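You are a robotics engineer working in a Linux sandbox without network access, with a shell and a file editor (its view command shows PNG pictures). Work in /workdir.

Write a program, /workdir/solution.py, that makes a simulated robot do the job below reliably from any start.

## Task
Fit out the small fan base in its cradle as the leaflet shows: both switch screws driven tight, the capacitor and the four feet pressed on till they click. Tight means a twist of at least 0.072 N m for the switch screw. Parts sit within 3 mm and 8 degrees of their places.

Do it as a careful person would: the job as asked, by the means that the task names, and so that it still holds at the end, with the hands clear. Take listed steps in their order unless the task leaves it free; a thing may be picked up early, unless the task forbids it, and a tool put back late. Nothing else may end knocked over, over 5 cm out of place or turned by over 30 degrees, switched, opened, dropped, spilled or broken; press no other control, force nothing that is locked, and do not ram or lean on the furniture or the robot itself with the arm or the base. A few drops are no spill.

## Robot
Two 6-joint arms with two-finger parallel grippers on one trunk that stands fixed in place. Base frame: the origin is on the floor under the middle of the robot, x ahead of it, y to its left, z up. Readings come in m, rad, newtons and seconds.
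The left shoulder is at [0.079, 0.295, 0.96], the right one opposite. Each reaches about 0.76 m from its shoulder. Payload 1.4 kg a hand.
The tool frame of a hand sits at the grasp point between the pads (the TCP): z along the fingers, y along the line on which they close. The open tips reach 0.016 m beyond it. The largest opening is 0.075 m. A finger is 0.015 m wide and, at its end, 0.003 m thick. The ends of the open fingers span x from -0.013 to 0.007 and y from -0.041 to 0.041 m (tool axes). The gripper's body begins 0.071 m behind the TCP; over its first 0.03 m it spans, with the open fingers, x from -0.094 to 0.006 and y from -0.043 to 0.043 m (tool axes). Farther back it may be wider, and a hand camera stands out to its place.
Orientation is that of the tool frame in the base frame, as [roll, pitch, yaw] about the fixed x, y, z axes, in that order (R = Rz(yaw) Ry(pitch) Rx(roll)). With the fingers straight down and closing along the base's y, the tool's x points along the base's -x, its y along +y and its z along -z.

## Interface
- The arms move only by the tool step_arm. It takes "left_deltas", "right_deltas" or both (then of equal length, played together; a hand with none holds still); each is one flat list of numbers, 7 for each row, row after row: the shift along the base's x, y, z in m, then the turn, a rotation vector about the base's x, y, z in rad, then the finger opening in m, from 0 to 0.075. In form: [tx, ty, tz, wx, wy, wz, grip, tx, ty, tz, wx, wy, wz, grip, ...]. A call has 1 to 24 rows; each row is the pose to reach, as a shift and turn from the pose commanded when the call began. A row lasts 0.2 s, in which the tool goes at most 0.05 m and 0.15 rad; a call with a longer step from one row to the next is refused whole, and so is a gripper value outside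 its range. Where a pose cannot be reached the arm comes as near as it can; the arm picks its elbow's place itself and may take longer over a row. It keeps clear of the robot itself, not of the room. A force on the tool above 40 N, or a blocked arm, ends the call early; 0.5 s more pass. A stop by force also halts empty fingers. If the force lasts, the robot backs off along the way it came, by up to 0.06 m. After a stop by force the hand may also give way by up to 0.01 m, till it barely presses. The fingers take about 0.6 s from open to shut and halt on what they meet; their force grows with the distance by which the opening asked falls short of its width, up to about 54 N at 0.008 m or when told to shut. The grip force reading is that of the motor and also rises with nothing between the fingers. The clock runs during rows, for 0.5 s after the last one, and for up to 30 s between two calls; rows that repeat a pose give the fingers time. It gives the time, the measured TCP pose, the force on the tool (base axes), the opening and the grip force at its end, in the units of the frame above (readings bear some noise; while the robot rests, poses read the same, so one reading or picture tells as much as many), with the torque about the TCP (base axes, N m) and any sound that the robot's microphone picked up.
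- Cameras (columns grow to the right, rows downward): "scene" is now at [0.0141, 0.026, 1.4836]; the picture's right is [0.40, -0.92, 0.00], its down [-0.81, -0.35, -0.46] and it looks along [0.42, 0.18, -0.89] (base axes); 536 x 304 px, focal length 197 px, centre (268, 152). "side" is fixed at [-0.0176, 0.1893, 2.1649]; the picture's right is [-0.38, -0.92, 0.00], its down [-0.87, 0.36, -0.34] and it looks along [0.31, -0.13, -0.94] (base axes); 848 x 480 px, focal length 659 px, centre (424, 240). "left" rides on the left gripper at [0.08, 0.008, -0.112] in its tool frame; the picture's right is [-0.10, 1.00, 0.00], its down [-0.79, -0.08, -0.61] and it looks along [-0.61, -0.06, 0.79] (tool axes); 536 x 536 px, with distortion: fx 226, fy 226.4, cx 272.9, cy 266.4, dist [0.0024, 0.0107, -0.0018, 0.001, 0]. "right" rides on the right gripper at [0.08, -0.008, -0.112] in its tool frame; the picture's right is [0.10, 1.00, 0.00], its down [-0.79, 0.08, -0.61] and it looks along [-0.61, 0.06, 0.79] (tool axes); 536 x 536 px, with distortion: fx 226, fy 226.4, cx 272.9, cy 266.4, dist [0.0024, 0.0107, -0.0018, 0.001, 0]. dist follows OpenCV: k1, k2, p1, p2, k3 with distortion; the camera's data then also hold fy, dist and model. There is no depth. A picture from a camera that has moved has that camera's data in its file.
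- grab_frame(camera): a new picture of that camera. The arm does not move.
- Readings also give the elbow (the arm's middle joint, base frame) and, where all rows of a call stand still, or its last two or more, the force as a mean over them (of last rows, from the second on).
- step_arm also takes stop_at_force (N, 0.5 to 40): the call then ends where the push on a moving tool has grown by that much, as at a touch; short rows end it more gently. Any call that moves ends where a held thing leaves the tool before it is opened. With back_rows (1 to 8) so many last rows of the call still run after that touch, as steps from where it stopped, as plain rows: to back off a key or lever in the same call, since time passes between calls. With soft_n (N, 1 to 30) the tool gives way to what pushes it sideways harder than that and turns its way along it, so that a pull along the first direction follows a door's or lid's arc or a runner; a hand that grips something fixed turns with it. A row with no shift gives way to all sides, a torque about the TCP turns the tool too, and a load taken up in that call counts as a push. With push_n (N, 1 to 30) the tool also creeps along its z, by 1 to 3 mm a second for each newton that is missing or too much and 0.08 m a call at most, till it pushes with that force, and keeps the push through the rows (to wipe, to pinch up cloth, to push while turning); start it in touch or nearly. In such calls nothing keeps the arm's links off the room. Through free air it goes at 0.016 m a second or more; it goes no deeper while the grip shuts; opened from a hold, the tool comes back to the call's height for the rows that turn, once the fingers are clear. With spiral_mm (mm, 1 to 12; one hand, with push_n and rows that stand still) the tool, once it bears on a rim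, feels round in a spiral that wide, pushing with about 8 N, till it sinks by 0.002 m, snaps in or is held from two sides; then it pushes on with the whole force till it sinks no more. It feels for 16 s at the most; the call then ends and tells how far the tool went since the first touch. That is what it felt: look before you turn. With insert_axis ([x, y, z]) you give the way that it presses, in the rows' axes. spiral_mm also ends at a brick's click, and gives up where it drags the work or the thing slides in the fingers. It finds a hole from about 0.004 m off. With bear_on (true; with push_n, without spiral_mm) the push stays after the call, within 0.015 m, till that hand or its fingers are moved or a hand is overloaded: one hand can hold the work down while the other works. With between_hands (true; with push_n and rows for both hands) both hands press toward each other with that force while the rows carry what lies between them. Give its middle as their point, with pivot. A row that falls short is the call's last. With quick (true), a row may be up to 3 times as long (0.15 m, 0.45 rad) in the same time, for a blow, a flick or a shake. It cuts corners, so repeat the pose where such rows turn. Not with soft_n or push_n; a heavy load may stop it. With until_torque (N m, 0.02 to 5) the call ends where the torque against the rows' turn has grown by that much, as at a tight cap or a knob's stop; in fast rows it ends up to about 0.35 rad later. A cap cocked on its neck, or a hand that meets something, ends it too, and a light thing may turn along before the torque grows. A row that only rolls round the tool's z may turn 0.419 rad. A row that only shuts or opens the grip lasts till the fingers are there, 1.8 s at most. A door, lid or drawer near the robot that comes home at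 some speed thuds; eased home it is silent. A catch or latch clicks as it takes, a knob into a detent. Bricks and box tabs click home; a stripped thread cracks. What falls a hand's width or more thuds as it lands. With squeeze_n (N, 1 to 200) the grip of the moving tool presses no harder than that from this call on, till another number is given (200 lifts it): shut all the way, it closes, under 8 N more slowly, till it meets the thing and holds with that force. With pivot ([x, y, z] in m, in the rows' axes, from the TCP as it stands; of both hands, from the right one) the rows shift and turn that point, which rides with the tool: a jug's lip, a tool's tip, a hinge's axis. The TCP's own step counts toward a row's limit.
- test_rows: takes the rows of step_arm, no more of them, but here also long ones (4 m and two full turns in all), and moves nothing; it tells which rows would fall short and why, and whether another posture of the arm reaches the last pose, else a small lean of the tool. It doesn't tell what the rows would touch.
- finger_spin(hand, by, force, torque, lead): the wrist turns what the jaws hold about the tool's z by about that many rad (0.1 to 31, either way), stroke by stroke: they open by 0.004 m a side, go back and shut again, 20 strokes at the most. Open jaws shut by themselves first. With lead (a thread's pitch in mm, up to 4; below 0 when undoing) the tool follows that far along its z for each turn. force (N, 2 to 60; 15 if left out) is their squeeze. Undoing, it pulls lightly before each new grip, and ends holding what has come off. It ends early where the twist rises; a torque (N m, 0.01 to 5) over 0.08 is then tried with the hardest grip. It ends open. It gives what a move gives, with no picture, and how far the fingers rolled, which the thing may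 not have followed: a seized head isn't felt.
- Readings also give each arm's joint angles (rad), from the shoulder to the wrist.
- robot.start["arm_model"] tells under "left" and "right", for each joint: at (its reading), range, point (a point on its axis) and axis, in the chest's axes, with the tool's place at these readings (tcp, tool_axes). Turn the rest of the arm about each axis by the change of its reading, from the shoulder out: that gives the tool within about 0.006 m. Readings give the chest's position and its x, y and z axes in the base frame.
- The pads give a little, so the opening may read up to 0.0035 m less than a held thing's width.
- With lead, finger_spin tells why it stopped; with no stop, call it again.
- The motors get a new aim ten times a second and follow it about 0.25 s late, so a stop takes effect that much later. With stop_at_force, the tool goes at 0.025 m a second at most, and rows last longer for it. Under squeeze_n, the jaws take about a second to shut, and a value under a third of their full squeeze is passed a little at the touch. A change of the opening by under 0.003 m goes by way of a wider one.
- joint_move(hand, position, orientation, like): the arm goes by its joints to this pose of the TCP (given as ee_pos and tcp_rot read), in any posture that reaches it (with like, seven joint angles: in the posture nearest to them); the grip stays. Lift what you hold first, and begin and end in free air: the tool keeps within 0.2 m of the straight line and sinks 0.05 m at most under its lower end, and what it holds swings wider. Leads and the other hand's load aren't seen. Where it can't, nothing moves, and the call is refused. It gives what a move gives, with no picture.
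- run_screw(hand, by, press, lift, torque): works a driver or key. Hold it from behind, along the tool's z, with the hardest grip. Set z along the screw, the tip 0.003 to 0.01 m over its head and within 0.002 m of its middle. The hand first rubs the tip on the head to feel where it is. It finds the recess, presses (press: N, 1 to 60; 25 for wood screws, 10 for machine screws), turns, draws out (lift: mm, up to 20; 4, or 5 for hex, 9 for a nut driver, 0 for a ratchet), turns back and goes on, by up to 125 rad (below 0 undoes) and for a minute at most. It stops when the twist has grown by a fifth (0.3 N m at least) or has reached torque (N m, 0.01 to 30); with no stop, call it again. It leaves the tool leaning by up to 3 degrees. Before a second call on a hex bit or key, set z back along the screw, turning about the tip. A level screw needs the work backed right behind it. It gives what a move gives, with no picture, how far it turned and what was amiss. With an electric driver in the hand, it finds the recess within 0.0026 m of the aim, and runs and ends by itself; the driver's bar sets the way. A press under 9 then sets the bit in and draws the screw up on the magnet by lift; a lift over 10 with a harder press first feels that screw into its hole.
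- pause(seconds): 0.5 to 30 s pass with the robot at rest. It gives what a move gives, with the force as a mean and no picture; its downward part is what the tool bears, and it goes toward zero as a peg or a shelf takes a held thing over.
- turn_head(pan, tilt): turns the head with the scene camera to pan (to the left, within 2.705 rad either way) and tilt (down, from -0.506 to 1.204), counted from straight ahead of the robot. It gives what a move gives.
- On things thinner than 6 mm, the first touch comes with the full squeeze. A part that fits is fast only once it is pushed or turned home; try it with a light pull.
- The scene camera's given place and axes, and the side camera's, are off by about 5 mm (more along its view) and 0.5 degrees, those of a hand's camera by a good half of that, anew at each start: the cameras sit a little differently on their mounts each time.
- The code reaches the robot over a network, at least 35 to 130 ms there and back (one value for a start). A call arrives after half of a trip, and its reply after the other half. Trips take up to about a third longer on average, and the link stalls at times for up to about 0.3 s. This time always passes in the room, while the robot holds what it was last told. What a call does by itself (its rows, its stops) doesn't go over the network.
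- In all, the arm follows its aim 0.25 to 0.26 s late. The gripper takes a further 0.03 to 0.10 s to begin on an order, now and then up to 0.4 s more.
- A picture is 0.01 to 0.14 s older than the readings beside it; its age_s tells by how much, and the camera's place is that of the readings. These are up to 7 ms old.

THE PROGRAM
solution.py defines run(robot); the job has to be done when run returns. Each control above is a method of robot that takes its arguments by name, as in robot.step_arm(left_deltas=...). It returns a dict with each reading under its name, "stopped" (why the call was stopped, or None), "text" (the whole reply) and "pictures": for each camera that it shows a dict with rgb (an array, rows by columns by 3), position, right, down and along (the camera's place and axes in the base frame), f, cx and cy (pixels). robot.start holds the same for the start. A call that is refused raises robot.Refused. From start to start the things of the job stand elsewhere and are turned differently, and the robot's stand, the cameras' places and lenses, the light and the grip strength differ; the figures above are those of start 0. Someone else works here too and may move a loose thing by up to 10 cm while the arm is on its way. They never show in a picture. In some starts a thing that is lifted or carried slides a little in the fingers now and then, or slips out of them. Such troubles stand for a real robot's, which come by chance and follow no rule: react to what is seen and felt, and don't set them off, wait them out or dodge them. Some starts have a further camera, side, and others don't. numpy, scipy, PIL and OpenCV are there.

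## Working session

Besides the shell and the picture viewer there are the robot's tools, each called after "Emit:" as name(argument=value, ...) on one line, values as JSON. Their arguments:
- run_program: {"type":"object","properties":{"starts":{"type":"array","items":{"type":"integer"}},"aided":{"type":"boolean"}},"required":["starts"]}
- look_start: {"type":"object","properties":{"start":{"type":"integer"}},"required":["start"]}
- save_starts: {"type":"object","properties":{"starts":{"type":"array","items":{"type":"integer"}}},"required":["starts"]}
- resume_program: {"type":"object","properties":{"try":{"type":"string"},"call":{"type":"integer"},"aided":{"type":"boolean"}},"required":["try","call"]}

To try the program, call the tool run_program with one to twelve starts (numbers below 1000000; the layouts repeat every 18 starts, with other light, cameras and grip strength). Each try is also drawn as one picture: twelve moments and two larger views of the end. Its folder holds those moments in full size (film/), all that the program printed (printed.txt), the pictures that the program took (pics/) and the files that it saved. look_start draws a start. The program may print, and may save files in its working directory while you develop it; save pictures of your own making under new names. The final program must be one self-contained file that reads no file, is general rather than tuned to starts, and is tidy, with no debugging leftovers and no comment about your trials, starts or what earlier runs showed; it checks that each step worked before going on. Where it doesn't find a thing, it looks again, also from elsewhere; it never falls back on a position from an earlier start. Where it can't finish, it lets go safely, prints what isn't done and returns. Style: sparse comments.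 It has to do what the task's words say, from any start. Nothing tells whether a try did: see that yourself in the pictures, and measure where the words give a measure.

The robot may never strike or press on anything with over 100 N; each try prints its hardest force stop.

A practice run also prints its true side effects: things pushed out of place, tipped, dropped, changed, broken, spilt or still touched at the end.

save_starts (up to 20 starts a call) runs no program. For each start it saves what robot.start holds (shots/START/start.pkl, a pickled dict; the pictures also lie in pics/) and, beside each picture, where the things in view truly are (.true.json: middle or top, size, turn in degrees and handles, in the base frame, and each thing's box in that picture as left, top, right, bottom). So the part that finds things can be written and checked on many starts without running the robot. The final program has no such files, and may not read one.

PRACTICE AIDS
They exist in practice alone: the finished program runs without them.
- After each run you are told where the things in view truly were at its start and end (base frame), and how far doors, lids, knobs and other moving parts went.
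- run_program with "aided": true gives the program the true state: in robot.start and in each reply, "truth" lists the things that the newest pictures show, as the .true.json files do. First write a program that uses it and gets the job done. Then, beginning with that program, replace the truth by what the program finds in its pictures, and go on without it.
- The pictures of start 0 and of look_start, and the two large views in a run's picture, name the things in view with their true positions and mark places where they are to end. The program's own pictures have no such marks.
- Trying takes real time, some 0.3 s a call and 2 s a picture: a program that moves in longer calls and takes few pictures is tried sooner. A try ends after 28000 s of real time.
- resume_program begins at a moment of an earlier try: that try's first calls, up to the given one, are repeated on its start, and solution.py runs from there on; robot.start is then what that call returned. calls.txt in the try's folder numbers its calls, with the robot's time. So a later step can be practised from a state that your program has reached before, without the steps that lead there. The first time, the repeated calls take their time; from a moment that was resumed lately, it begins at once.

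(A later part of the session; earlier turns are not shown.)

```bash
cd /workdir; cat src/plan.py src/handle.py
```

```text
# ---------------------------------------------------------------- choosing grips

def grip_costs(bench, arm, thing, T, slack, grips=None, least=0.001):
    """For each grip of the thing at the pose T the least cost of having the hand there, and the tool's pose for it."""
    G, width = grips or thing.kind.grips[:2]
    tools = T @ thing.kind.turns[:, None] @ G
    cost = np.full(tools.shape[:2], np.inf)
    ok = (abs(tools[..., 2, 1]) < (0.7 if grips else 0.125)) & (tools[..., 2, 2] < 0.05)
    room, elbow = np.zeros((2,) + ok.shape)
    q, room[ok] = arm.reach(tools[ok])
    elbow[ok] = q[:, 2]
    for w in np.unique(width):
        some = (room > 0.01) & (width == w)
        if some.any():
            hand = tools[some]
            clear = bench.room(arm, hand, hand_balls(round((w + slack) / MM), arm.side), but=thing, alone=True)
            eye = hand[:, :3, :3] @ unit(arm.lens[:3, 3])
            awkward = (np.arccos(-hand[:, 2, 2].clip(-1, 1)) / 0.9) ** 2 + 30 * hand[:, 2, 1] ** 2 + 7 * np.maximum(0, 1.05 - elbow[some]) ** 2
            cramped = 1.5 * np.maximum(0, 1 - room[some] / 0.2) ** 2 + 1.5 * np.maximum(0, 1 - clear / 0.004) ** 2 + 4 * (clear < 0.001)
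            blind = 1 - eye[:, 2] + 15 * np.maximum(0, eye[:, 2] - thing.kind.steepest)
            cost[some] = np.where(clear < least, np.inf, awkward + cramped + blind)
    for who, R in thing.misses if T is thing.T else []:
        cost += 4 * (who == arm.name) * np.exp((np.sum(tools[..., :3, :3] * R, (-1, -2)) - 3) / 0.2)
    best = cost.argmin(0)
    return cost.min(0), tools[best, np.arange(len(G))]


def seat_costs(bench, arm, thing, seat, grips=None, least=-0.001):
    """As grip_costs for the part in its seat; where the fingers have no room there, they may let go a little above it."""
    best = None
    for drop in np.linspace(0, seat.drop, 4 if seat.drop else 1):
        cost, tools = grip_costs(bench, arm, thing, shifted(bench.base @ seat.T, EZ * drop), 0.005, grips, least)
        cost = cost + drop * 120
        if best is None:
            best = [cost, tools, np.zeros(len(cost))]
        else:
            better = cost < best[0]
            best[0][better], best[1][better], best[2][better] = cost[better], tools[better], drop
    return best


def spare_spots(bench, thing):
    """Free places on the bench within easy reach of the left arm, of the right arm and of both."""
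    grid = apply(bench.base, [(x, y, 0.004) for x in np.arange(bench.front, 0.1, 0.01) for y in np.arange(-0.42, 0.3, 0.01)])
    ball = np.zeros((1, 4))
    saved, bench.ceiling = bench.ceiling, 0
    free = np.minimum(bench.room(None, [pose(None, p) for p in grid], ball, but=thing, alone=True), bench.clutter.bare(grid) + 0.005) - thing.shape.ball[3]
    bench.ceiling = saved
    cramped = 3 * np.maximum(0, 0.03 - free) + 10 * (free < 0.008)
    away = [np.linalg.norm(grid[:, :2] - arm.root[:2], axis=1) for arm in bench.arms]
    scores = [abs(away[0] - 0.38), abs(away[1] - 0.38), np.maximum(*away)]
    return [grid[k] for k in {(score + cramped).argmin() for score in scores} if free[k] > 0.008]


class Move:
    """One arm takes the thing by a grip and brings the tool to a pose; the thing lies in the rest, or is in its seat if that is None."""

    def __init__(self, cost, arm, G, width, take, put=None, rest=None, drop=0.0):
        self.cost, self.arm, self.G, self.width, self.take, self.put, self.rest, self.drop = cost, arm, G, width, take, put, rest, drop
        self.slack, self.room, self.rough = 0.009, 0.001, False


def next_move(bench, thing, seat, relays=True):
    """The first move of the cheapest way to the seat, which may lead over up to three spare places."""
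    G, width, own = thing.kind.grips
    here = [grip_costs(bench, arm, thing, thing.T, 0.009) for arm in bench.arms]
    there = [seat_costs(bench, arm, thing, seat) for arm in bench.arms]
    start, goal = np.array([h[0] for h in here]) + own, np.array([t[0] for t in there])
    a, g = np.unravel_index((start + goal).argmin(), start.shape)
    best = Move((start + goal)[a, g], bench.arms[a], G[g], width[g], here[a][1][g], there[a][1][g], None, there[a][2][g])
    if relays and best.cost > 6 and np.isfinite(start).any():
        stops = []
        for spot in spare_spots(bench, thing):
            for index, rest in enumerate(thing.kind.rests[:None if thing.rest else 1]):
                period = 2 * math.pi / (len(thing.kind.turns) if abs(rest[2, 2]) > 0.99 else 1)
                for yaw in np.arange(0, period - 1e-6, math.pi / 6):
                    both = [grip_costs(bench, arm, thing, flat(spot[0], spot[1], TABLE, yaw) @ rest, 0.009) for arm in bench.arms]
                    stops.append((np.array([b[0] for b in both]), [b[1] for b in both], index))
        costs = np.array([s[0].ravel() for s in stops]).reshape(len(stops), start.size)
        fare = np.tile(own, 2) + 1.5
        onward = (costs + goal.ravel() + fare).min(1)
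        links = np.array([(costs + row + fare).min(1) for row in costs]).reshape(len(stops), len(stops))
        for _ in range(2 if stops else 0):
            onward = np.minimum(onward, (links + onward).min(1))
        total = costs + start.ravel() + onward[:, None]
        if stops and total.min() < best.cost:
            k, a, g = np.unravel_index(total.argmin(), (len(stops),) + start.shape)
            best = Move(total.min(), bench.arms[a], G[g], width[g], here[a][1][g], stops[k][1][a][g], stops[k][2])
    return best if np.isfinite(best.cost) else None


def surface(shape, step):
    pts = []
    for face in (f for faces in shape.faces for f in faces):
        n = int(np.linalg.norm(face - face[0], axis=1).max() / step) + 2
        u, v = np.indices((n, n)).reshape(2, -1, 1) / (n - 1)
        pts += [face[0] + u * (a - face[0] + v * (b - a)) for a, b in zip(face[1:], face[2:])]
    pts = np.vstack(pts)
    return pts[np.unique(np.round(pts / step), axis=0, return_index=True)[1]]


def pinch(bench, arm, thing):
    """The best way to nip a thing that no proper grip can get at, found by sampling round the best so far."""
    size, rng = thing.shape.ball[3], bench.rng
    pts = apply(thing.T, surface(thing.shape, size / 10))
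    top = np.r_[thing.at[:2], pts[:, 2].max() - 0.003]
    heading = math.atan2(*(top - arm.root)[1::-1])

    def poses(x):
        tools = np.tile(np.eye(4), (len(x), 1, 1))
        tools[:, :3, :3] = Rotation.from_euler('ZYX', x[:, :3] + (heading, 0, 0)).as_matrix() @ DOWN
        tools[:, :3, 3] = top + x[:, 3:] * size - tools[:, :3, 2] * 0.012
        return tools

    def rate(x):
        tools = poses(x)
        q, spare = arm.reach(tools)
        merit, width, clear = np.minimum(0, spare - 0.02) * 100 - 50, np.zeros(len(x)), np.zeros(len(x))
        for k in np.nonzero(spare > 0)[0]:
            p = apply(inv(tools[k]), pts) / MM
            inside = pad_overlap(p[:, ::2])
            if (inside > 0).sum() > 3:
                ends, near = np.sort(p[inside > 0, 1])[[0, 1, 2, -3, -2, -1]], p[inside > -3, 1]
                tools[k], width[k] = tools[k] @ pose(None, EY * (near.max() + near.min()) / 2 * MM), np.ptp(near) * MM
                bite = min(inside[s * (p[:, 1] - ends.mean()) > 0.36 * np.ptp(p[inside > -6, 1])].max(initial=-3) for s in (1, -1))
                axes = abs(tools[k][:3, 1] @ thing.T[:3, :3])
                askew = math.acos(min(1, max(math.hypot(*axes[:2]), axes[2]) if thing.kind.round else axes.max()))
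                merit[k] = min(bite, 4) - 3 * max(0, 2.5 - bite) - (askew / 0.4) ** 2 - 20 * max(0, askew - 0.55) - 4 * max(0, 0.65 - q[k, 2])
        gaps = np.ceil(width / 0.002) * 2 + 4
        for gap in np.unique(gaps[width > 0]):
            some = (gaps == gap) & (width > 0)
            clear[some] = bench.room(arm, tools[some], hand_balls(int(gap), arm.side), but=thing, alone=True) / MM
        merit += np.minimum(clear, 2) + 0.3 * np.minimum(clear, 6) + np.minimum(0, arm.reach(tools)[1] - 0.02) * 100
        for who, R in thing.misses:
            merit -= 2 * (who == arm.name) * np.exp((np.sum(tools[:, :3, :3] * R, (1, 2)) - 3) / 0.1)
        return merit, tools, width, clear * MM

    x = rng.uniform(-1, 1, (40000, 6)) * (3.1, 1.2, 0.7, 0.4, 0.4, 0.1)
    x = x[arm.reach(poses(x))[1] > 0][:400]
    if not len(x):
        return None
    merit = rate(x)[0]
    for spread in np.geomspace(0.25, 0.02, 12):
        keep = np.argsort(-merit)[:max(5, int(spread * 160))]
        new = x[rng.choice(keep, 300)] + rng.normal(0, spread, (300, 6)) * (1, 0.6, 1, 1, 1, 0.6)
        x, merit = np.vstack([x[keep], new]), np.r_[merit[keep], rate(new)[0]]
    merit, tool, width, clear = (r[0] for r in rate(x[[merit.argmax()]]))
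    move = Move(10 - merit, arm, inv(thing.T) @ tool, width, tool)
    move.slack, move.room, move.rough = 0.006, min(clear, 0.001) - 0.001, True
    return move if merit > -12 else None


def any_move(bench, thing):
    """A move that only gets the thing into a hand, to be laid down somewhere handier."""
    G, width, own = thing.kind.grips
    moves = []
    for arm in bench.arms:
        cost, tools = grip_costs(bench, arm, thing, thing.T, 0.009)
        g = (cost + own).argmin()
        moves.append(Move(cost[g] + own[g], arm, G[g], width[g], tools[g]))
    if min(move.cost for move in moves) > 9:
        moves += [move for move in (pinch(bench, arm, thing) for arm in bench.arms) if move]
    best = min(moves, key=lambda move: move.cost)
    if not np.isfinite(best.cost):
        raise Trouble('the %s is out of reach' % thing.name)
    return best


def choose(bench, seat):
    """Which loose part goes to the seat, and its first move; parts of a kind are shared out among their seats."""
    for arm in bench.arms:
        arm.fix = np.eye(4)
    seats = [seat] + [s for s in SEATS if s.name == seat.name and s is not seat and not s.done]
    loose = [t for t in bench.things if t.name == seat.name and not t.fitted]
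    if len(loose) < len(seats):
        raise Trouble('a %s is not to be found' % seat.name)
    order = (0,)
    if len(loose) > 1:
        here = [[grip_costs(bench, arm, t, t.T, 0.009)[0] for arm in bench.arms] for t in loose]
        there = [[seat_costs(bench, arm, loose[0], s)[0] for arm in bench.arms] for s in seats]
        costs = [[min(15, (np.array(h) + t + loose[0].kind.grips[2]).min()) for t in there] for h in here]
        order = min(itertools.permutations(range(len(loose))), key=lambda p: sum(costs[i][k] for k, i in enumerate(p)) + 0.01 * costs[p[0]][0])
    thing = loose[order[0]]
    move = next_move(bench, thing, seat)
    if move is None or len(thing.misses) > 1 and move.cost > 12:
        if not any(np.isfinite(seat_costs(bench, arm, thing, seat)[0]).any() for arm in bench.arms):
            raise Trouble('no hand can get at the seat of the ' + seat.name)
        move = any_move(bench, thing)
    return thing, move


class Seat:
    """A part's place in the base. depth: how far it goes down after it first meets something. drop: how high it may be let go.
    near: the height under which it is surely in."""

    def __init__(self, name, x, y, z, depth, near, drop=0.0, clicks=False, fine=0.75, push=1.0):
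        self.name, self.T, self.done = name, flat(x * MM, y * MM, z * MM), False
        self.depth, self.near, self.drop, self.clicks, self.fine, self.push = depth * MM, near * MM, drop * MM, clicks, fine, push


SEATS = ([Seat(colour + ' key', -34, y, FLOOR - 12.5, 12.5, 2.5, 4) for colour, y in (('red', 33), ('white', 11), ('yellow', -11), ('blue', -33))]
         + [Seat('switch', -34, 0, BOSS, 8.6, 2)] + [Seat('screw', -34, y, BOSS - 4.3, 7.3, 2, fine=0.6, push=0.6) for y in (61, -61)]
         + [Seat('capacitor', 18, -47, FLOOR, 9, 5, clicks=True), Seat('terminal', 6, 8, FLOOR, 10, 2.5, 3), Seat('weight', 18, 55, FLOOR, 13, 2.5, 3),
            Seat('grommet', 73.65, 0, 62.4, 17.6, 2.5, 10), Seat('plate', 0, 0, POST, 3.2, 1.2)]
         + [Seat('foot', x, y, RIM - 11.5, 11.5, 5.5, clicks=True, fine=0.6) for x, y in POSTS])


# ---------------------------------------------------------------- taking, carrying and fitting

def nearest_turn(kind, T, like):
    """Of the poses that look the same as T the one nearest to another."""
    if kind.round:
        x = T[:3, :3].T @ like[:3, 0]
        return T @ flat(0, 0, 0, math.atan2(x[1], x[0]))
    return max((T @ turn for turn in kind.turns), key=lambda S: np.trace(S[:3, :3].T @ like[:3, :3]))


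def best_fit(view, shape, starts, stiff, prior, reaches=(4, 3, 2, 1.5, 1.5)):
    return max((fit_edges(shape, T, [view], stiff, reaches, prior) for T in starts), key=lambda fit: fit.score)


def unhide(view, T):
    view.hiders = [h for h in view.hiders if h[1] is not T]


def shows(view, shape, T):
    """The share of the shape's edges that the picture could show."""
    return len(view.visible(shape, T)) / max(1, len(shape.seen(apply(inv(T), view.T[:3, 3]))))


def presence(bench, view, thing, T):
    """The share of the thing's outline in the picture that is filled with its colour."""
    sort_colours(bench, view)
    mask = paint(view, np.zeros(view.odd.shape, np.uint8), thing.shape, T)
    y, x = np.nonzero(cv2.erode(mask, np.ones((3, 3))))
    pts = view.on_level(np.c_[x, y], apply(T, thing.kind.middle)[2]) if len(x) else np.zeros((0, 3))
    ok = ~view.hidden(pts[::3])
    return np.mean((view.odd & np.isin(view.colour, FAMILY[thing.kind.colour]))[y, x][::3][ok]) if ok.sum() > 3 else 0.0


def confirm(bench, view, thing):
    """Correct the thing's pose by a close picture. False: it is not there. None: its place does not show."""
    unhide(view, thing.T)
    if shows(view, thing.shape, thing.T) < (0.25 if thing.name == 'plate' else 0.5):
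        return None
    starts = [shifted(thing.T, np.r_[d, 0] * 0.0035) for d in ((0, 0), *COMPASS[::2])]
    fit = best_fit(view, thing.shape, starts, lying(thing.kind, thing.T, 0.003, 0.1), thing.T, (5, 4, 3, 2, 1.5, 1.5))
    filled = presence(bench, view, thing, fit.T)
    say('confirm', thing.name, 'share %.2f presence %.2f base %.2f' % (fit.share, filled, view.share), (fit.T - thing.T)[:3, 3] * 1e3, pic=(view, thing.shape, fit.T))
    if fit.share > 0.6 and filled > 0.2 or fit.share > 0.35 and filled > 0.55:
        thing.T = fit.T
        return True
    return False


def leeway(R, shift, turn):
    """Weights for Arm.settle: what the tool may be off by along and about these axes (mm, mrad)."""
    return block_diag(R.T, R.T) / (np.r_[np.ones(3) * shift, np.ones(3) * turn] * 1e-3)[:, None]


def upright_axes(tool):
    """Axes with z up and y along the line on which the fingers close."""
    return flat(0, 0, 0, math.atan2(-tool[0, 1], tool[1, 1]))[:3, :3]


def finger_room(bench, arm, tools, gap, but):
    return bench.room(arm, tools, hand_balls(round(gap / MM), arm.side), but=but, alone=True)


def way_out(bench, arm, tool, balls, but=None):
    """The direction, in the plane of the pads, in which the hand best backs off from the pose."""
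    def merit(d):
        tools = np.array([shifted(tool, d * s) for s in (0.006, 0.012, 0.02, 0.03, 0.045, 0.06)])
< truncated lines 276-364 >
...hifts, turns):
    """How firmly the pads fix the held thing's pose, for fit_edges: the ways it may shift and how far it may turn, in the tool's axes."""
    loose = block_diag(np.eye(3) * 0.0003 ** 2 + sum(np.outer(s, s) for s in shifts), np.diag(np.square(turns)))
    A = adjoint(pose(None, (0, 0, -0.01)) @ thing.held)
    stiff = A.T @ np.linalg.inv(loose) @ A
    stiff[5, 5] += 1e6 * thing.kind.round
    return stiff


def gauge(view):
    """See how the hand holds what it has taken. Along the line of sight, the grip itself tells more than the picture."""
    thing, P = view.arm.load, view.load
    unhide(view, P)
    across = unit(np.cross(EY, thing.held[:3, 3] - view.arm.lens[:3, 3]))
    starts = [view.tool @ shifted(thing.held, across * s * MM) for s in (0, -2, 2, -4, 4)]
    stiff = in_hand(thing, (across * 0.0015, EY * 0.0005), (0.02, 0.008 + 0.3 * thing.shape.ball[3] * (not thing.kind.round), 0.02 + 0.2 * thing.kind.round))
    fit = best_fit(view, thing.shape, starts, stiff, P)
    say('gauge', 'share %.2f n %d base %.2f' % (fit.share, fit.count, view.share), untwist(inv(view.tool) @ fit.T @ inv(thing.held)) * 1e3, pic=(view, thing.shape, fit.T))
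    if fit.share > 0.45:
        thing.held = inv(view.tool) @ fit.T


def gauge_pinched(view):
    """A nipped thing has either stayed as it lay or turned to lie flat between the pads."""
    thing, pivot = view.arm.load, pose(None, (0, 0, 0.012))
    unhide(view, view.load)
    y = thing.held[1, :3]
    axis = thing.held[:3, :3] @ unit(y * ((1, 1, 0) if thing.kind.round and abs(y[2]) < 0.7 else abs(y) == abs(y).max()))
    turn = unit(np.cross(axis, EY)) * math.acos(min(1, axis[1]))
    starts = [pivot @ pose(rot(turn * s)) @ inv(pivot) @ thing.held for s in (1, 0.5, 0)]
    stiff = in_hand(thing, np.eye(3) * 0.0015, (0.08, 0.08, 0.08))
    fit = max((fit_edges(thing.shape, view.tool @ T, [view], stiff, (5, 4, 3, 2, 1.5, 1.5)) for T in starts), key=lambda fit: fit.score)
    say('gauge pinched', 'share %.2f n %d' % (fit.share, fit.count), 'turn', turn * 1e3, untwist(inv(view.tool) @ fit.T @ inv(thing.held)) * 1e3, pic=(view, thing.shape, fit.T))
    thing.held = inv(view.tool) @ fit.T if fit.share > 0.45 else starts[0]


def watch_load(view):
    """Follow the load if it has clearly slid or swung in the pads."""
    thing, P = view.arm.load, view.load
    unhide(view, P)
    still = fit_edges(thing.shape, P, [view], [1e-4] * 3 + [2e-3] * 3, (1.5, 1.5))
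    if still.count > 40 and still.share < 0.7:
        down, pivot = -unit(view.tool[2, :3] * (1, 0, 1)), pose(None, (0, 0, 0.01))
        starts = [shifted(thing.held, down * s * MM) for s in (0, -3, 3, -6, 6)]
        starts += [pivot @ pose(rot(EY * a * min(0.15, 0.004 / thing.shape.ball[3]))) @ inv(pivot) @ thing.held for a in (-1, 1, -2, 2)]
        stiff = in_hand(thing, (down * 0.0025, EX * 0.0008, EZ * 0.0008), (0.02, 0.08, 0.02))
        fit = best_fit(view, thing.shape, [view.tool @ T for T in starts], stiff, P)
        if fit.share > max(0.75, still.share + 0.3):
            say('SLID', 'share %.2f was %.2f n %d' % (fit.share, still.share, fit.count), untwist(inv(view.tool) @ fit.T @ inv(thing.held)) * 1e3, pic=(view, thing.shape, fit.T))
            thing.held = inv(view.tool) @ fit.T
    return view


def release(bench, arm):
    thing = arm.load
    arm.shake([arm.q], [0.6] * 2)
    thing.T, thing.held, arm.load = arm.tool() @ thing.held, None, None
    slack = next((s for s in (0.016, 0.012, 0.008) if finger_room(bench, arm, arm.tool(), thing.width + s, thing)[0] > 0.0015), 0.005)
    arm.fingers(thing.width + slack)
    back_off(bench, arm, thing)


def set_down(bench, arm, goal, rest):
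    thing = arm.load

    def tool(height=0.0):
        return shifted(goal, EZ * height) @ inv(thing.held)

    bench.go(arm, arm.solve(tool(0.025))[0])
    arm.follow([arm.solve(tool(0.006))[0]], pace=0.3)
    watch_load(bench.look(arm))
    arm.settle(lambda: tool(0.004), leeway(np.eye(3), (4, 4, 2), (20, 20, 60)), tries=6)
    for _ in range(3):
        before = arm.tool()[2, 3]
        arm.dip(0.005)
        if before - arm.tool()[2, 3] < 0.002 and before < tool(0.005)[2, 3]:
            break
    off = (arm.tool() - tool())[:3, 3]
    release(bench, arm)
    thing.T, thing.rest = shifted(goal, off * (1, 1, 0)), rest
    say('set down', off * 1e3, thing.at, tru(thing.name.split()[-1], thing.at))


def aim(arm, goal, tip, hover, shift, lean, spin, tries):
    """Hold the tool so that lowering it by the shoulder brings it to the goal; tip is the point that counts."""
    lever = arm.tool()[:3, :3] @ tip
    moved = np.block([[np.eye(3), np.cross(lever, np.eye(3))], [np.zeros((3, 3)), np.eye(3)]])
    arc = moved @ arm.chain.jacobian(arm.q)[:, 1]
    along = np.eye(6) - np.outer(arc / arc[2] * (1, 1, 0, 1, 1, 1), np.eye(6)[2])
    return arm.settle(goal, leeway(np.eye(3), (shift, shift, 2), (lean, lean, spin)) @ along @ moved, np.eye(6)[2] * hover / 0.002, tries)


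class Fitting:
    """Brings the thing that an arm holds into its seat, which it may be let go above by drop."""

    def __init__(self, bench, arm, seat, goal, drop):
        self.bench, self.arm, self.thing, self.seat, self.goal, self.drop = bench, arm, arm.load, seat, goal, drop
        self.aside, self.touches = np.zeros(3), 0

    def tool(self, height):
        return shifted(self.goal, EZ * height + self.aside) @ inv(self.thing.held)

    def at(self, height):
        return self.arm.solve(self.tool(height))[0]

    @property
    def error(self):
        return (self.arm.tool() @ self.thing.held - self.goal)[:3, 3]

    @property
    def tip(self):
        return self.thing.held[:3, 3]

    def see(self, tag=None):
        self.view = watch_load(self.bench.look(self.arm))
        if tag:
            say(tag, untwist(inv(self.goal) @ self.arm.tool() @ self.thing.held)[3:] * 1e3, 'xyz', self.error * 1e3, 'base %.2f' % self.view.share,
                tru_in(self.bench, self.thing, self.goal), pic=(self.view, self.thing.shape, self.arm.tool() @ self.thing.held) if tag == ' stuck' else None)
        return self.error[2]

    def watched(self, height):
        self.see()
        return self.tool(height)

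    def learn(self):
        """The camera tells little about the distance to the thing; the height at which it bears beside its seat does."""
        ray = unit(self.tip - self.arm.lens[:3, 3])
        loose = np.outer(ray, ray) * (4 if self.thing.kind.round else 2) / (1 + 4 * self.touches) + np.diag([0.1, 0, 0.1])
        up = self.arm.tool()[2, :3]
        self.thing.held = shifted(self.thing.held, loose @ up / (up @ loose @ up + 0.3) * np.clip(self.seat.depth - self.error[2], -0.005, 0.005))
        self.touches += 1

    def lift(self):
        self.arm.follow([self.at(h) for h in np.linspace(self.error[2], self.seat.depth + 0.005, 3)[1:]], pace=0.3)

    def feel(self):
        """Set a stem down beside its hole on purpose, to learn where its end is."""
        arm, seat, side = self.arm, self.seat, upright_axes(self.tool(0))[:, 1] * 0.004
        self.aside = max((side, -side), key=lambda d: self.bench.room(arm, shifted(self.tool(seat.depth), d), arm.balls()[:-len(self.thing.shape.skin)], alone=True)[0])
        aim(arm, lambda: self.watched(seat.depth), self.tip, 0.004, 1.0, 30, 90, 5)
        height = self.error[2]
        for depth in (height - seat.depth + 0.001, 0.003, 0.003):
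            arm.dip(depth)
            before, height = height, self.see(' feel')
            if before - height < 0.0008:
                self.touches = 0
                self.learn()
                break
        self.lift()
        self.aside = np.zeros(3)

    def enter(self):
        arm, seat, size = self.arm, self.seat, self.thing.shape.ball[3]
        n = len(arm.dbg)
        off = aim(arm, lambda: self.watched(seat.depth), self.tip, 0.0035, seat.fine, min(30, 1.2 / size), 90 if self.thing.kind.round else min(25, 0.6 / size), 8)
        say(' aim %.1f n %d q2 %.2f' % (off, len(arm.dbg) - n, arm.q[2]), self.error * 1e3, 'aside', self.aside[:2] * 1e3)
        if off > 3:
            return False
        low = max(seat.depth - 0.006, self.drop - 0.001, -0.002)
        arm.dip(self.error[2] - low)
        height = self.see(' dip')
        if height > seat.depth + 0.002:
            arm.dip(height - low, 1.5, self.tip)
            height = self.see(' dip again')
        level = height
        for turn, force in enumerate(np.array([2.5, 4, 6]) * seat.push):
            if height < self.drop + seat.near or turn and height > seat.depth - 0.002:
                break
            arm.shake([arm.q, self.at(max(self.drop - 0.001, height - 0.005))], [0.9] * 4, -EZ * force, self.tip)
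            height = self.see(' shaken')
        if height < self.drop + seat.near:
            return True
        self.see(' stuck')
        if abs(height - level) < 0.0015 and level > seat.depth - (0.0015 if self.touches else 0.003):
            self.learn()
        return False

    def press(self):
        before = self.arm.clicks
        for force in (6, 10, 14, 18, 22):
            self.arm.dip(0.001, force, self.tip)
            say(' push', force, self.error * 1e3, self.arm.clicks - before)
            if self.arm.clicks > before:
                return True
        self.see(' no click')
        return False

    def come_over(self):
        arm, seat = self.arm, self.seat
        heights = seat.depth + np.array([0.02, 0.03, 0.045, 0.06])
        high = next((h for h in heights if self.bench.room(arm, self.tool(h), alone=True)[0] > 0.012), heights[-1])
        self.bench.go(arm, self.bench.raised(arm, self.at(seat.depth), high - seat.depth))
        self.see()
        if self.bench.room(arm, self.tool(seat.depth + 0.008), alone=True)[0] < 0.006:
            arm.settle(lambda: self.watched(high), leeway(np.eye(3), (1.5, 1.5, 6), 30), tries=4)
        arm.follow([self.at(h) for h in np.linspace(high, seat.depth + 0.006, 4)[1:]], pace=0.3)

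    def run(self):
        arm, seat, clicks = self.arm, self.seat, self.arm.clicks
        for attempt in range(12):
            if attempt == 5:
                back_off(self.bench, arm)
                self.bench.go(arm, self.thing.gauged_at)
                gauge(self.bench.look(arm))
            if attempt in (0, 5):
                self.aside = np.zeros(3)
                self.come_over()
                if self.thing.kind.round:
                    self.feel()
            if self.enter() and (not seat.clicks or arm.clicks > clicks or self.press()):
                say('IN', self.thing.name, 'attempt', attempt)
                return True
            self.lift()
            self.aside = np.r_[COMPASS[attempt * 7 % 16], 0] * 0.0005 * math.sqrt(attempt if attempt < 5 else attempt - 4)
        back_off(self.bench, arm)
        return False


def lift_in_seat(view, thing, T):
    """How high the thing stands over its seat by the picture; None if it does not show there."""
    unhide(view, thing.T)
    stiff = np.diag(1 / np.square([0.0006, 0.0006, 0.004, 0.04, 0.04, 0.001 if thing.kind.round else 0.03]))
    fit = best_fit(view, thing.shape, [shifted(T, EZ * h * MM) for h in (0, 3, 6, 9, 12)], stiff, T)
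    say('check', thing.name, 'share %.2f n %d base %.2f' % (fit.share, fit.count, view.share), untwist(inv(T) @ fit.T) * 1e3, tru_in(None, thing, T), pic=(view, thing.shape, fit.T))
    return (fit.T - T)[2, 3] if fit.share > 0.4 else None


def insert(bench, arm, seat):
    thing = arm.load
    cost, tools, drop = seat_costs(bench, arm, thing, seat, (inv(thing.held)[None], np.array([thing.width])), -0.003)
    if not np.isfinite(cost[0]):
        say('held badly')
        return False
    goal = shifted(tools[0] @ thing.held, -EZ * drop[0])
    if not Fitting(bench, arm, seat, goal, drop[0]).run():
        return False
    release(bench, arm)
    thing.T, thing.fitted = goal, True
    lift_in_seat(bench.look(arm), thing, goal)
    return True


def put_aside(bench, arm):
    """Lay the load down wherever the hand can."""
    thing, best = arm.load, (np.inf,)
    grips = inv(thing.held)[None], np.array([thing.width])
    for spot in spare_spots(bench, thing):
        for index, rest in enumerate(thing.kind.rests):
            for yaw in np.arange(0, 2 * math.pi, math.pi / 6):
                cost, tools = grip_costs(bench, arm, thing, flat(spot[0], spot[1], TABLE, yaw) @ rest, 0.009, grips, -0.001)
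                best = min(best, (cost[0] + 3 * (index > 0), tools[0], index), key=lambda b: b[0])
    if not np.isfinite(best[0]):
        raise Trouble('no place to lay down the ' + thing.name)
    set_down(bench, arm, best[1] @ thing.held, best[2])


def carry_out(bench, thing, move, seat=None):
    """Make the move and cope with what goes amiss. True if the thing has been taken."""
    arm = move.arm
    say('move', thing.name, arm.name, 'cost %.1f' % move.cost, 'tilt %.0f' % math.degrees(math.acos(-move.take[2, 2])), move.rest, move.drop, 'rough' * move.rough)
    bench.park(bench.other(arm))
    try:
        if not take(bench, move, thing):
            return False
        if move.put is not None and move.rest is None:
            seat.done = insert(bench, arm, seat)
        elif move.put is not None and arm.reach(move.put @ inv(move.G) @ inv(thing.held))[1] > 0:
            set_down(bench, arm, move.put @ inv(move.G), move.rest)
    except Blocked:
        say('BLOCKED')
        arm.anchor()
        if arm.load is None:
            return False
    except Dropped:
        return look_for_dropped(bench, arm)
    if arm.load:
        try:
            put_aside(bench, arm)
        except Dropped:
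            return look_for_dropped(bench, arm)
        if move.rough:
            recover(bench, thing, thing.at)
    return True


def look_for_dropped(bench, arm):
    say('DROPPED')
    thing, near = arm.load, arm.tool()[:3, 3]
    thing.held = arm.load = None
    arm.anchor()
    back_off(bench, arm)
    recover(bench, thing, near)
    return True


def fit_part(bench, seat):
    for _ in range(12):
        carry_out(bench, *choose(bench, seat), seat)
        if seat.done:
            return
    raise Trouble('the %s does not go in' % seat.name)


def bring_feet_round(bench):
    """Fetch the feet that the hands could no longer get at once the plate is on."""
    ghosts = [Thing(seat.name, bench.base @ seat.T, 0) for seat in SEATS if seat.name in ('plate', 'foot')]
    for foot in [t for t in bench.things if t.name == 'foot']:
        for _ in range(4):
            for arm in bench.arms:
                arm.fix = np.eye(4)
            bench.things += ghosts
            cost = min(grip_costs(bench, arm, foot, foot.T, 0.009)[0].min() for arm in bench.arms)
            del bench.things[-len(ghosts):]
            move = any_move(bench, foot) if cost > 6 else None
            if move is None or move.cost > cost - 1.5 or carry_out(bench, foot, move):
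                break
```

```bash
cd /workdir; sed -n 58,165p src/handle.py
```

```text
    return flat(0, 0, 0, math.atan2(-tool[0, 1], tool[1, 1]))[:3, :3]


def finger_room(bench, arm, tools, gap, but):
    return bench.room(arm, tools, hand_balls(round(gap / MM), arm.side), but=but, alone=True)


def way_out(bench, arm, tool, balls, but=None):
    """The direction, in the plane of the pads, in which the hand best backs off from the pose."""
    def merit(d):
        tools = np.array([shifted(tool, d * s) for s in (0.006, 0.012, 0.02, 0.03, 0.045, 0.06)])
        room = np.minimum(0.012, bench.room(arm, tools, balls, but=but, alone=True))
        return room.mean() + room.min() + 0.003 * d[2] - 0.001 * d @ tool[:3, 2] - 0.02 * np.mean(arm.reach(tools)[1] < 0)

    ways = [tool[:3, :3] @ (math.sin(a), 0, -math.cos(a)) for a in np.radians(np.arange(-90, 91, 10))]
    return max((d for d in ways if d[2] > 0.6), key=merit)


def back_off(bench, arm, but=None, least=0.03):
    """Leave a tight place, until there is room to travel."""
    tool = arm.tool()
    back = way_out(bench, arm, tool, arm.balls(), but)
    path = []
    for s in (0.005, 0.013, 0.02, 0.03, 0.045, 0.06, 0.08):
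        q, room = arm.solve(shifted(tool, back * s))
        path.append(q if room > 0 else bench.raised(arm, arm.q, s))
        if s >= least and bench.room(arm, arm.tool(path[-1]), alone=True)[0] > 0.015:
            break
    arm.follow(path, pace=0.5)


def take(bench, move, thing):
    """True if the hand has the thing; if not, the thing's place is known anew."""
    arm, first = move.arm, thing.T
    grip = inv(thing.T) @ move.take
    slack = next((s for s in (0.024, 0.02, 0.016, 0.012) if finger_room(bench, arm, move.take, move.width + s, thing)[0] > 0.004), move.slack)
    gap = move.width + slack
    back = way_out(bench, arm, move.take, hand_balls(round(gap / MM), arm.side), thing)
    above = max(0.006, (apply(thing.T, thing.shape.hull)[:, 2].max() + 0.004 - apply(move.take, (0, 0, 0.016))[2]) / back[2])

    def at(distance):
        return shifted(thing.T @ grip, back * distance)

    def room(*distances):
        return finger_room(bench, arm, [at(s) for s in distances], gap, thing).min()

    def watched(distance):
        view = bench.look(arm)
        unhide(view, thing.T)
        fit = fit_edges(thing.shape, thing.T, [view], lying(thing.kind, first, 0.003, 0.1), (4, 3, 2, 1.5, 1.5), first)
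        if fit.share > 0.5 and fit.count > 12 and shows(view, thing.shape, thing.T) > 0.25:
            thing.T = fit.T
        watched.dbg = (view, thing.shape, thing.T), fit.share, view.share
        return at(distance)

    stops = [0, above, above + 0.018]
    while room(stops[-1]) < 0.012 and len(stops) < 7 and arm.reach(at(stops[-1] + 0.015))[1] > 0:
        stops.append(stops[-1] + 0.015)
    thing.misses.append((arm.name, move.take[:3, :3]))
    if not bench.travel(arm, arm.solve(at(stops[-1]))[0], gap):
        return False
    there = confirm(bench, bench.look(arm), thing)
    if there is None:
        view = bench.look_at(arm, thing.at, 0.15 + thing.shape.ball[3], thing=thing)
        there = view is not None and confirm(bench, view, thing)
        if there is not False:
            bench.go(arm, arm.solve(at(stops[-1]))[0])
            bench.look(arm)
    if there is False:
        recover(bench, thing, thing.at)
        return False
    if arm.reach(at(0))[1] < 0 or room(0) < move.room - 0.002:
        say('grip no longer fits')
        thing.misses.pop()
        return False
    axes, n = upright_axes(move.take), len(arm.dbg)
    for near, far in reversed(list(zip(stops, stops[1:]))):
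        tight = min(room(near, (near + far) / 2) + 0.002, 1 if near else slack / 2) / MM
        if tight < 7:
            arm.settle(lambda: watched(far), leeway(axes, (max(1.2, tight / 2.5), max(1.0, tight / 3.5), 4), 30), tries=6)
        arm.follow([arm.solve(at(s))[0] for s in ((near + far) / 2, near + 0.001)], pace=0.3)
    off = arm.settle(lambda: watched(0), leeway(axes, np.array([1.3, 1.0, 1]) * thing.kind.ease, (35, 70, 40)), tries=10)
    slip = untwist(inv(at(0)) @ arm.tool())
    if off < 2.5:
        arm.fingers(0)
    say('take', thing.name, arm.name, 'q2 %.2f slack %.0f room %.0f off %.1f n %d' % (arm.q[2], slack * 1e3, tight, off, len(arm.dbg) - n), slip * 1e3,
        'gap %.1f of %.1f' % (arm.gap * 1e3, move.width * 1e3), 'share %.2f base %.2f' % watched.dbg[1:], pic=watched.dbg[0])
    if not (0.003 if move.rough else move.width - 0.005) < arm.gap < move.width + 0.002:
        arm.fingers(gap)
        arm.follow([arm.solve(at(s))[0] for s in stops[1:]], pace=0.4)
        return False
    thing.held, thing.T, thing.width, arm.load = inv(move.G @ twist(slip * (1, 0, 1, 0, 1, 0))), None, min(move.width, arm.gap + 0.003), thing
    thing.misses = []
    back_off(bench, arm)
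    thing.gauged_at = arm.q
    (gauge_pinched if move.rough else gauge)(bench.look(arm))
    return True


def in_hand(thing, shifts, turns):
    """How firmly the pads fix the held thing's pose, for fit_edges: the ways it may shift and how far it may turn, in the tool's axes."""
    loose = block_diag(np.eye(3) * 0.0003 ** 2 + sum(np.outer(s, s) for s in shifts), np.diag(np.square(turns)))
    A = adjoint(pose(None, (0, 0, -0.01)) @ thing.held)
    stiff = A.T @ np.linalg.inv(loose) @ A
    stiff[5, 5] += 1e6 * thing.kind.round
    return stiff
```

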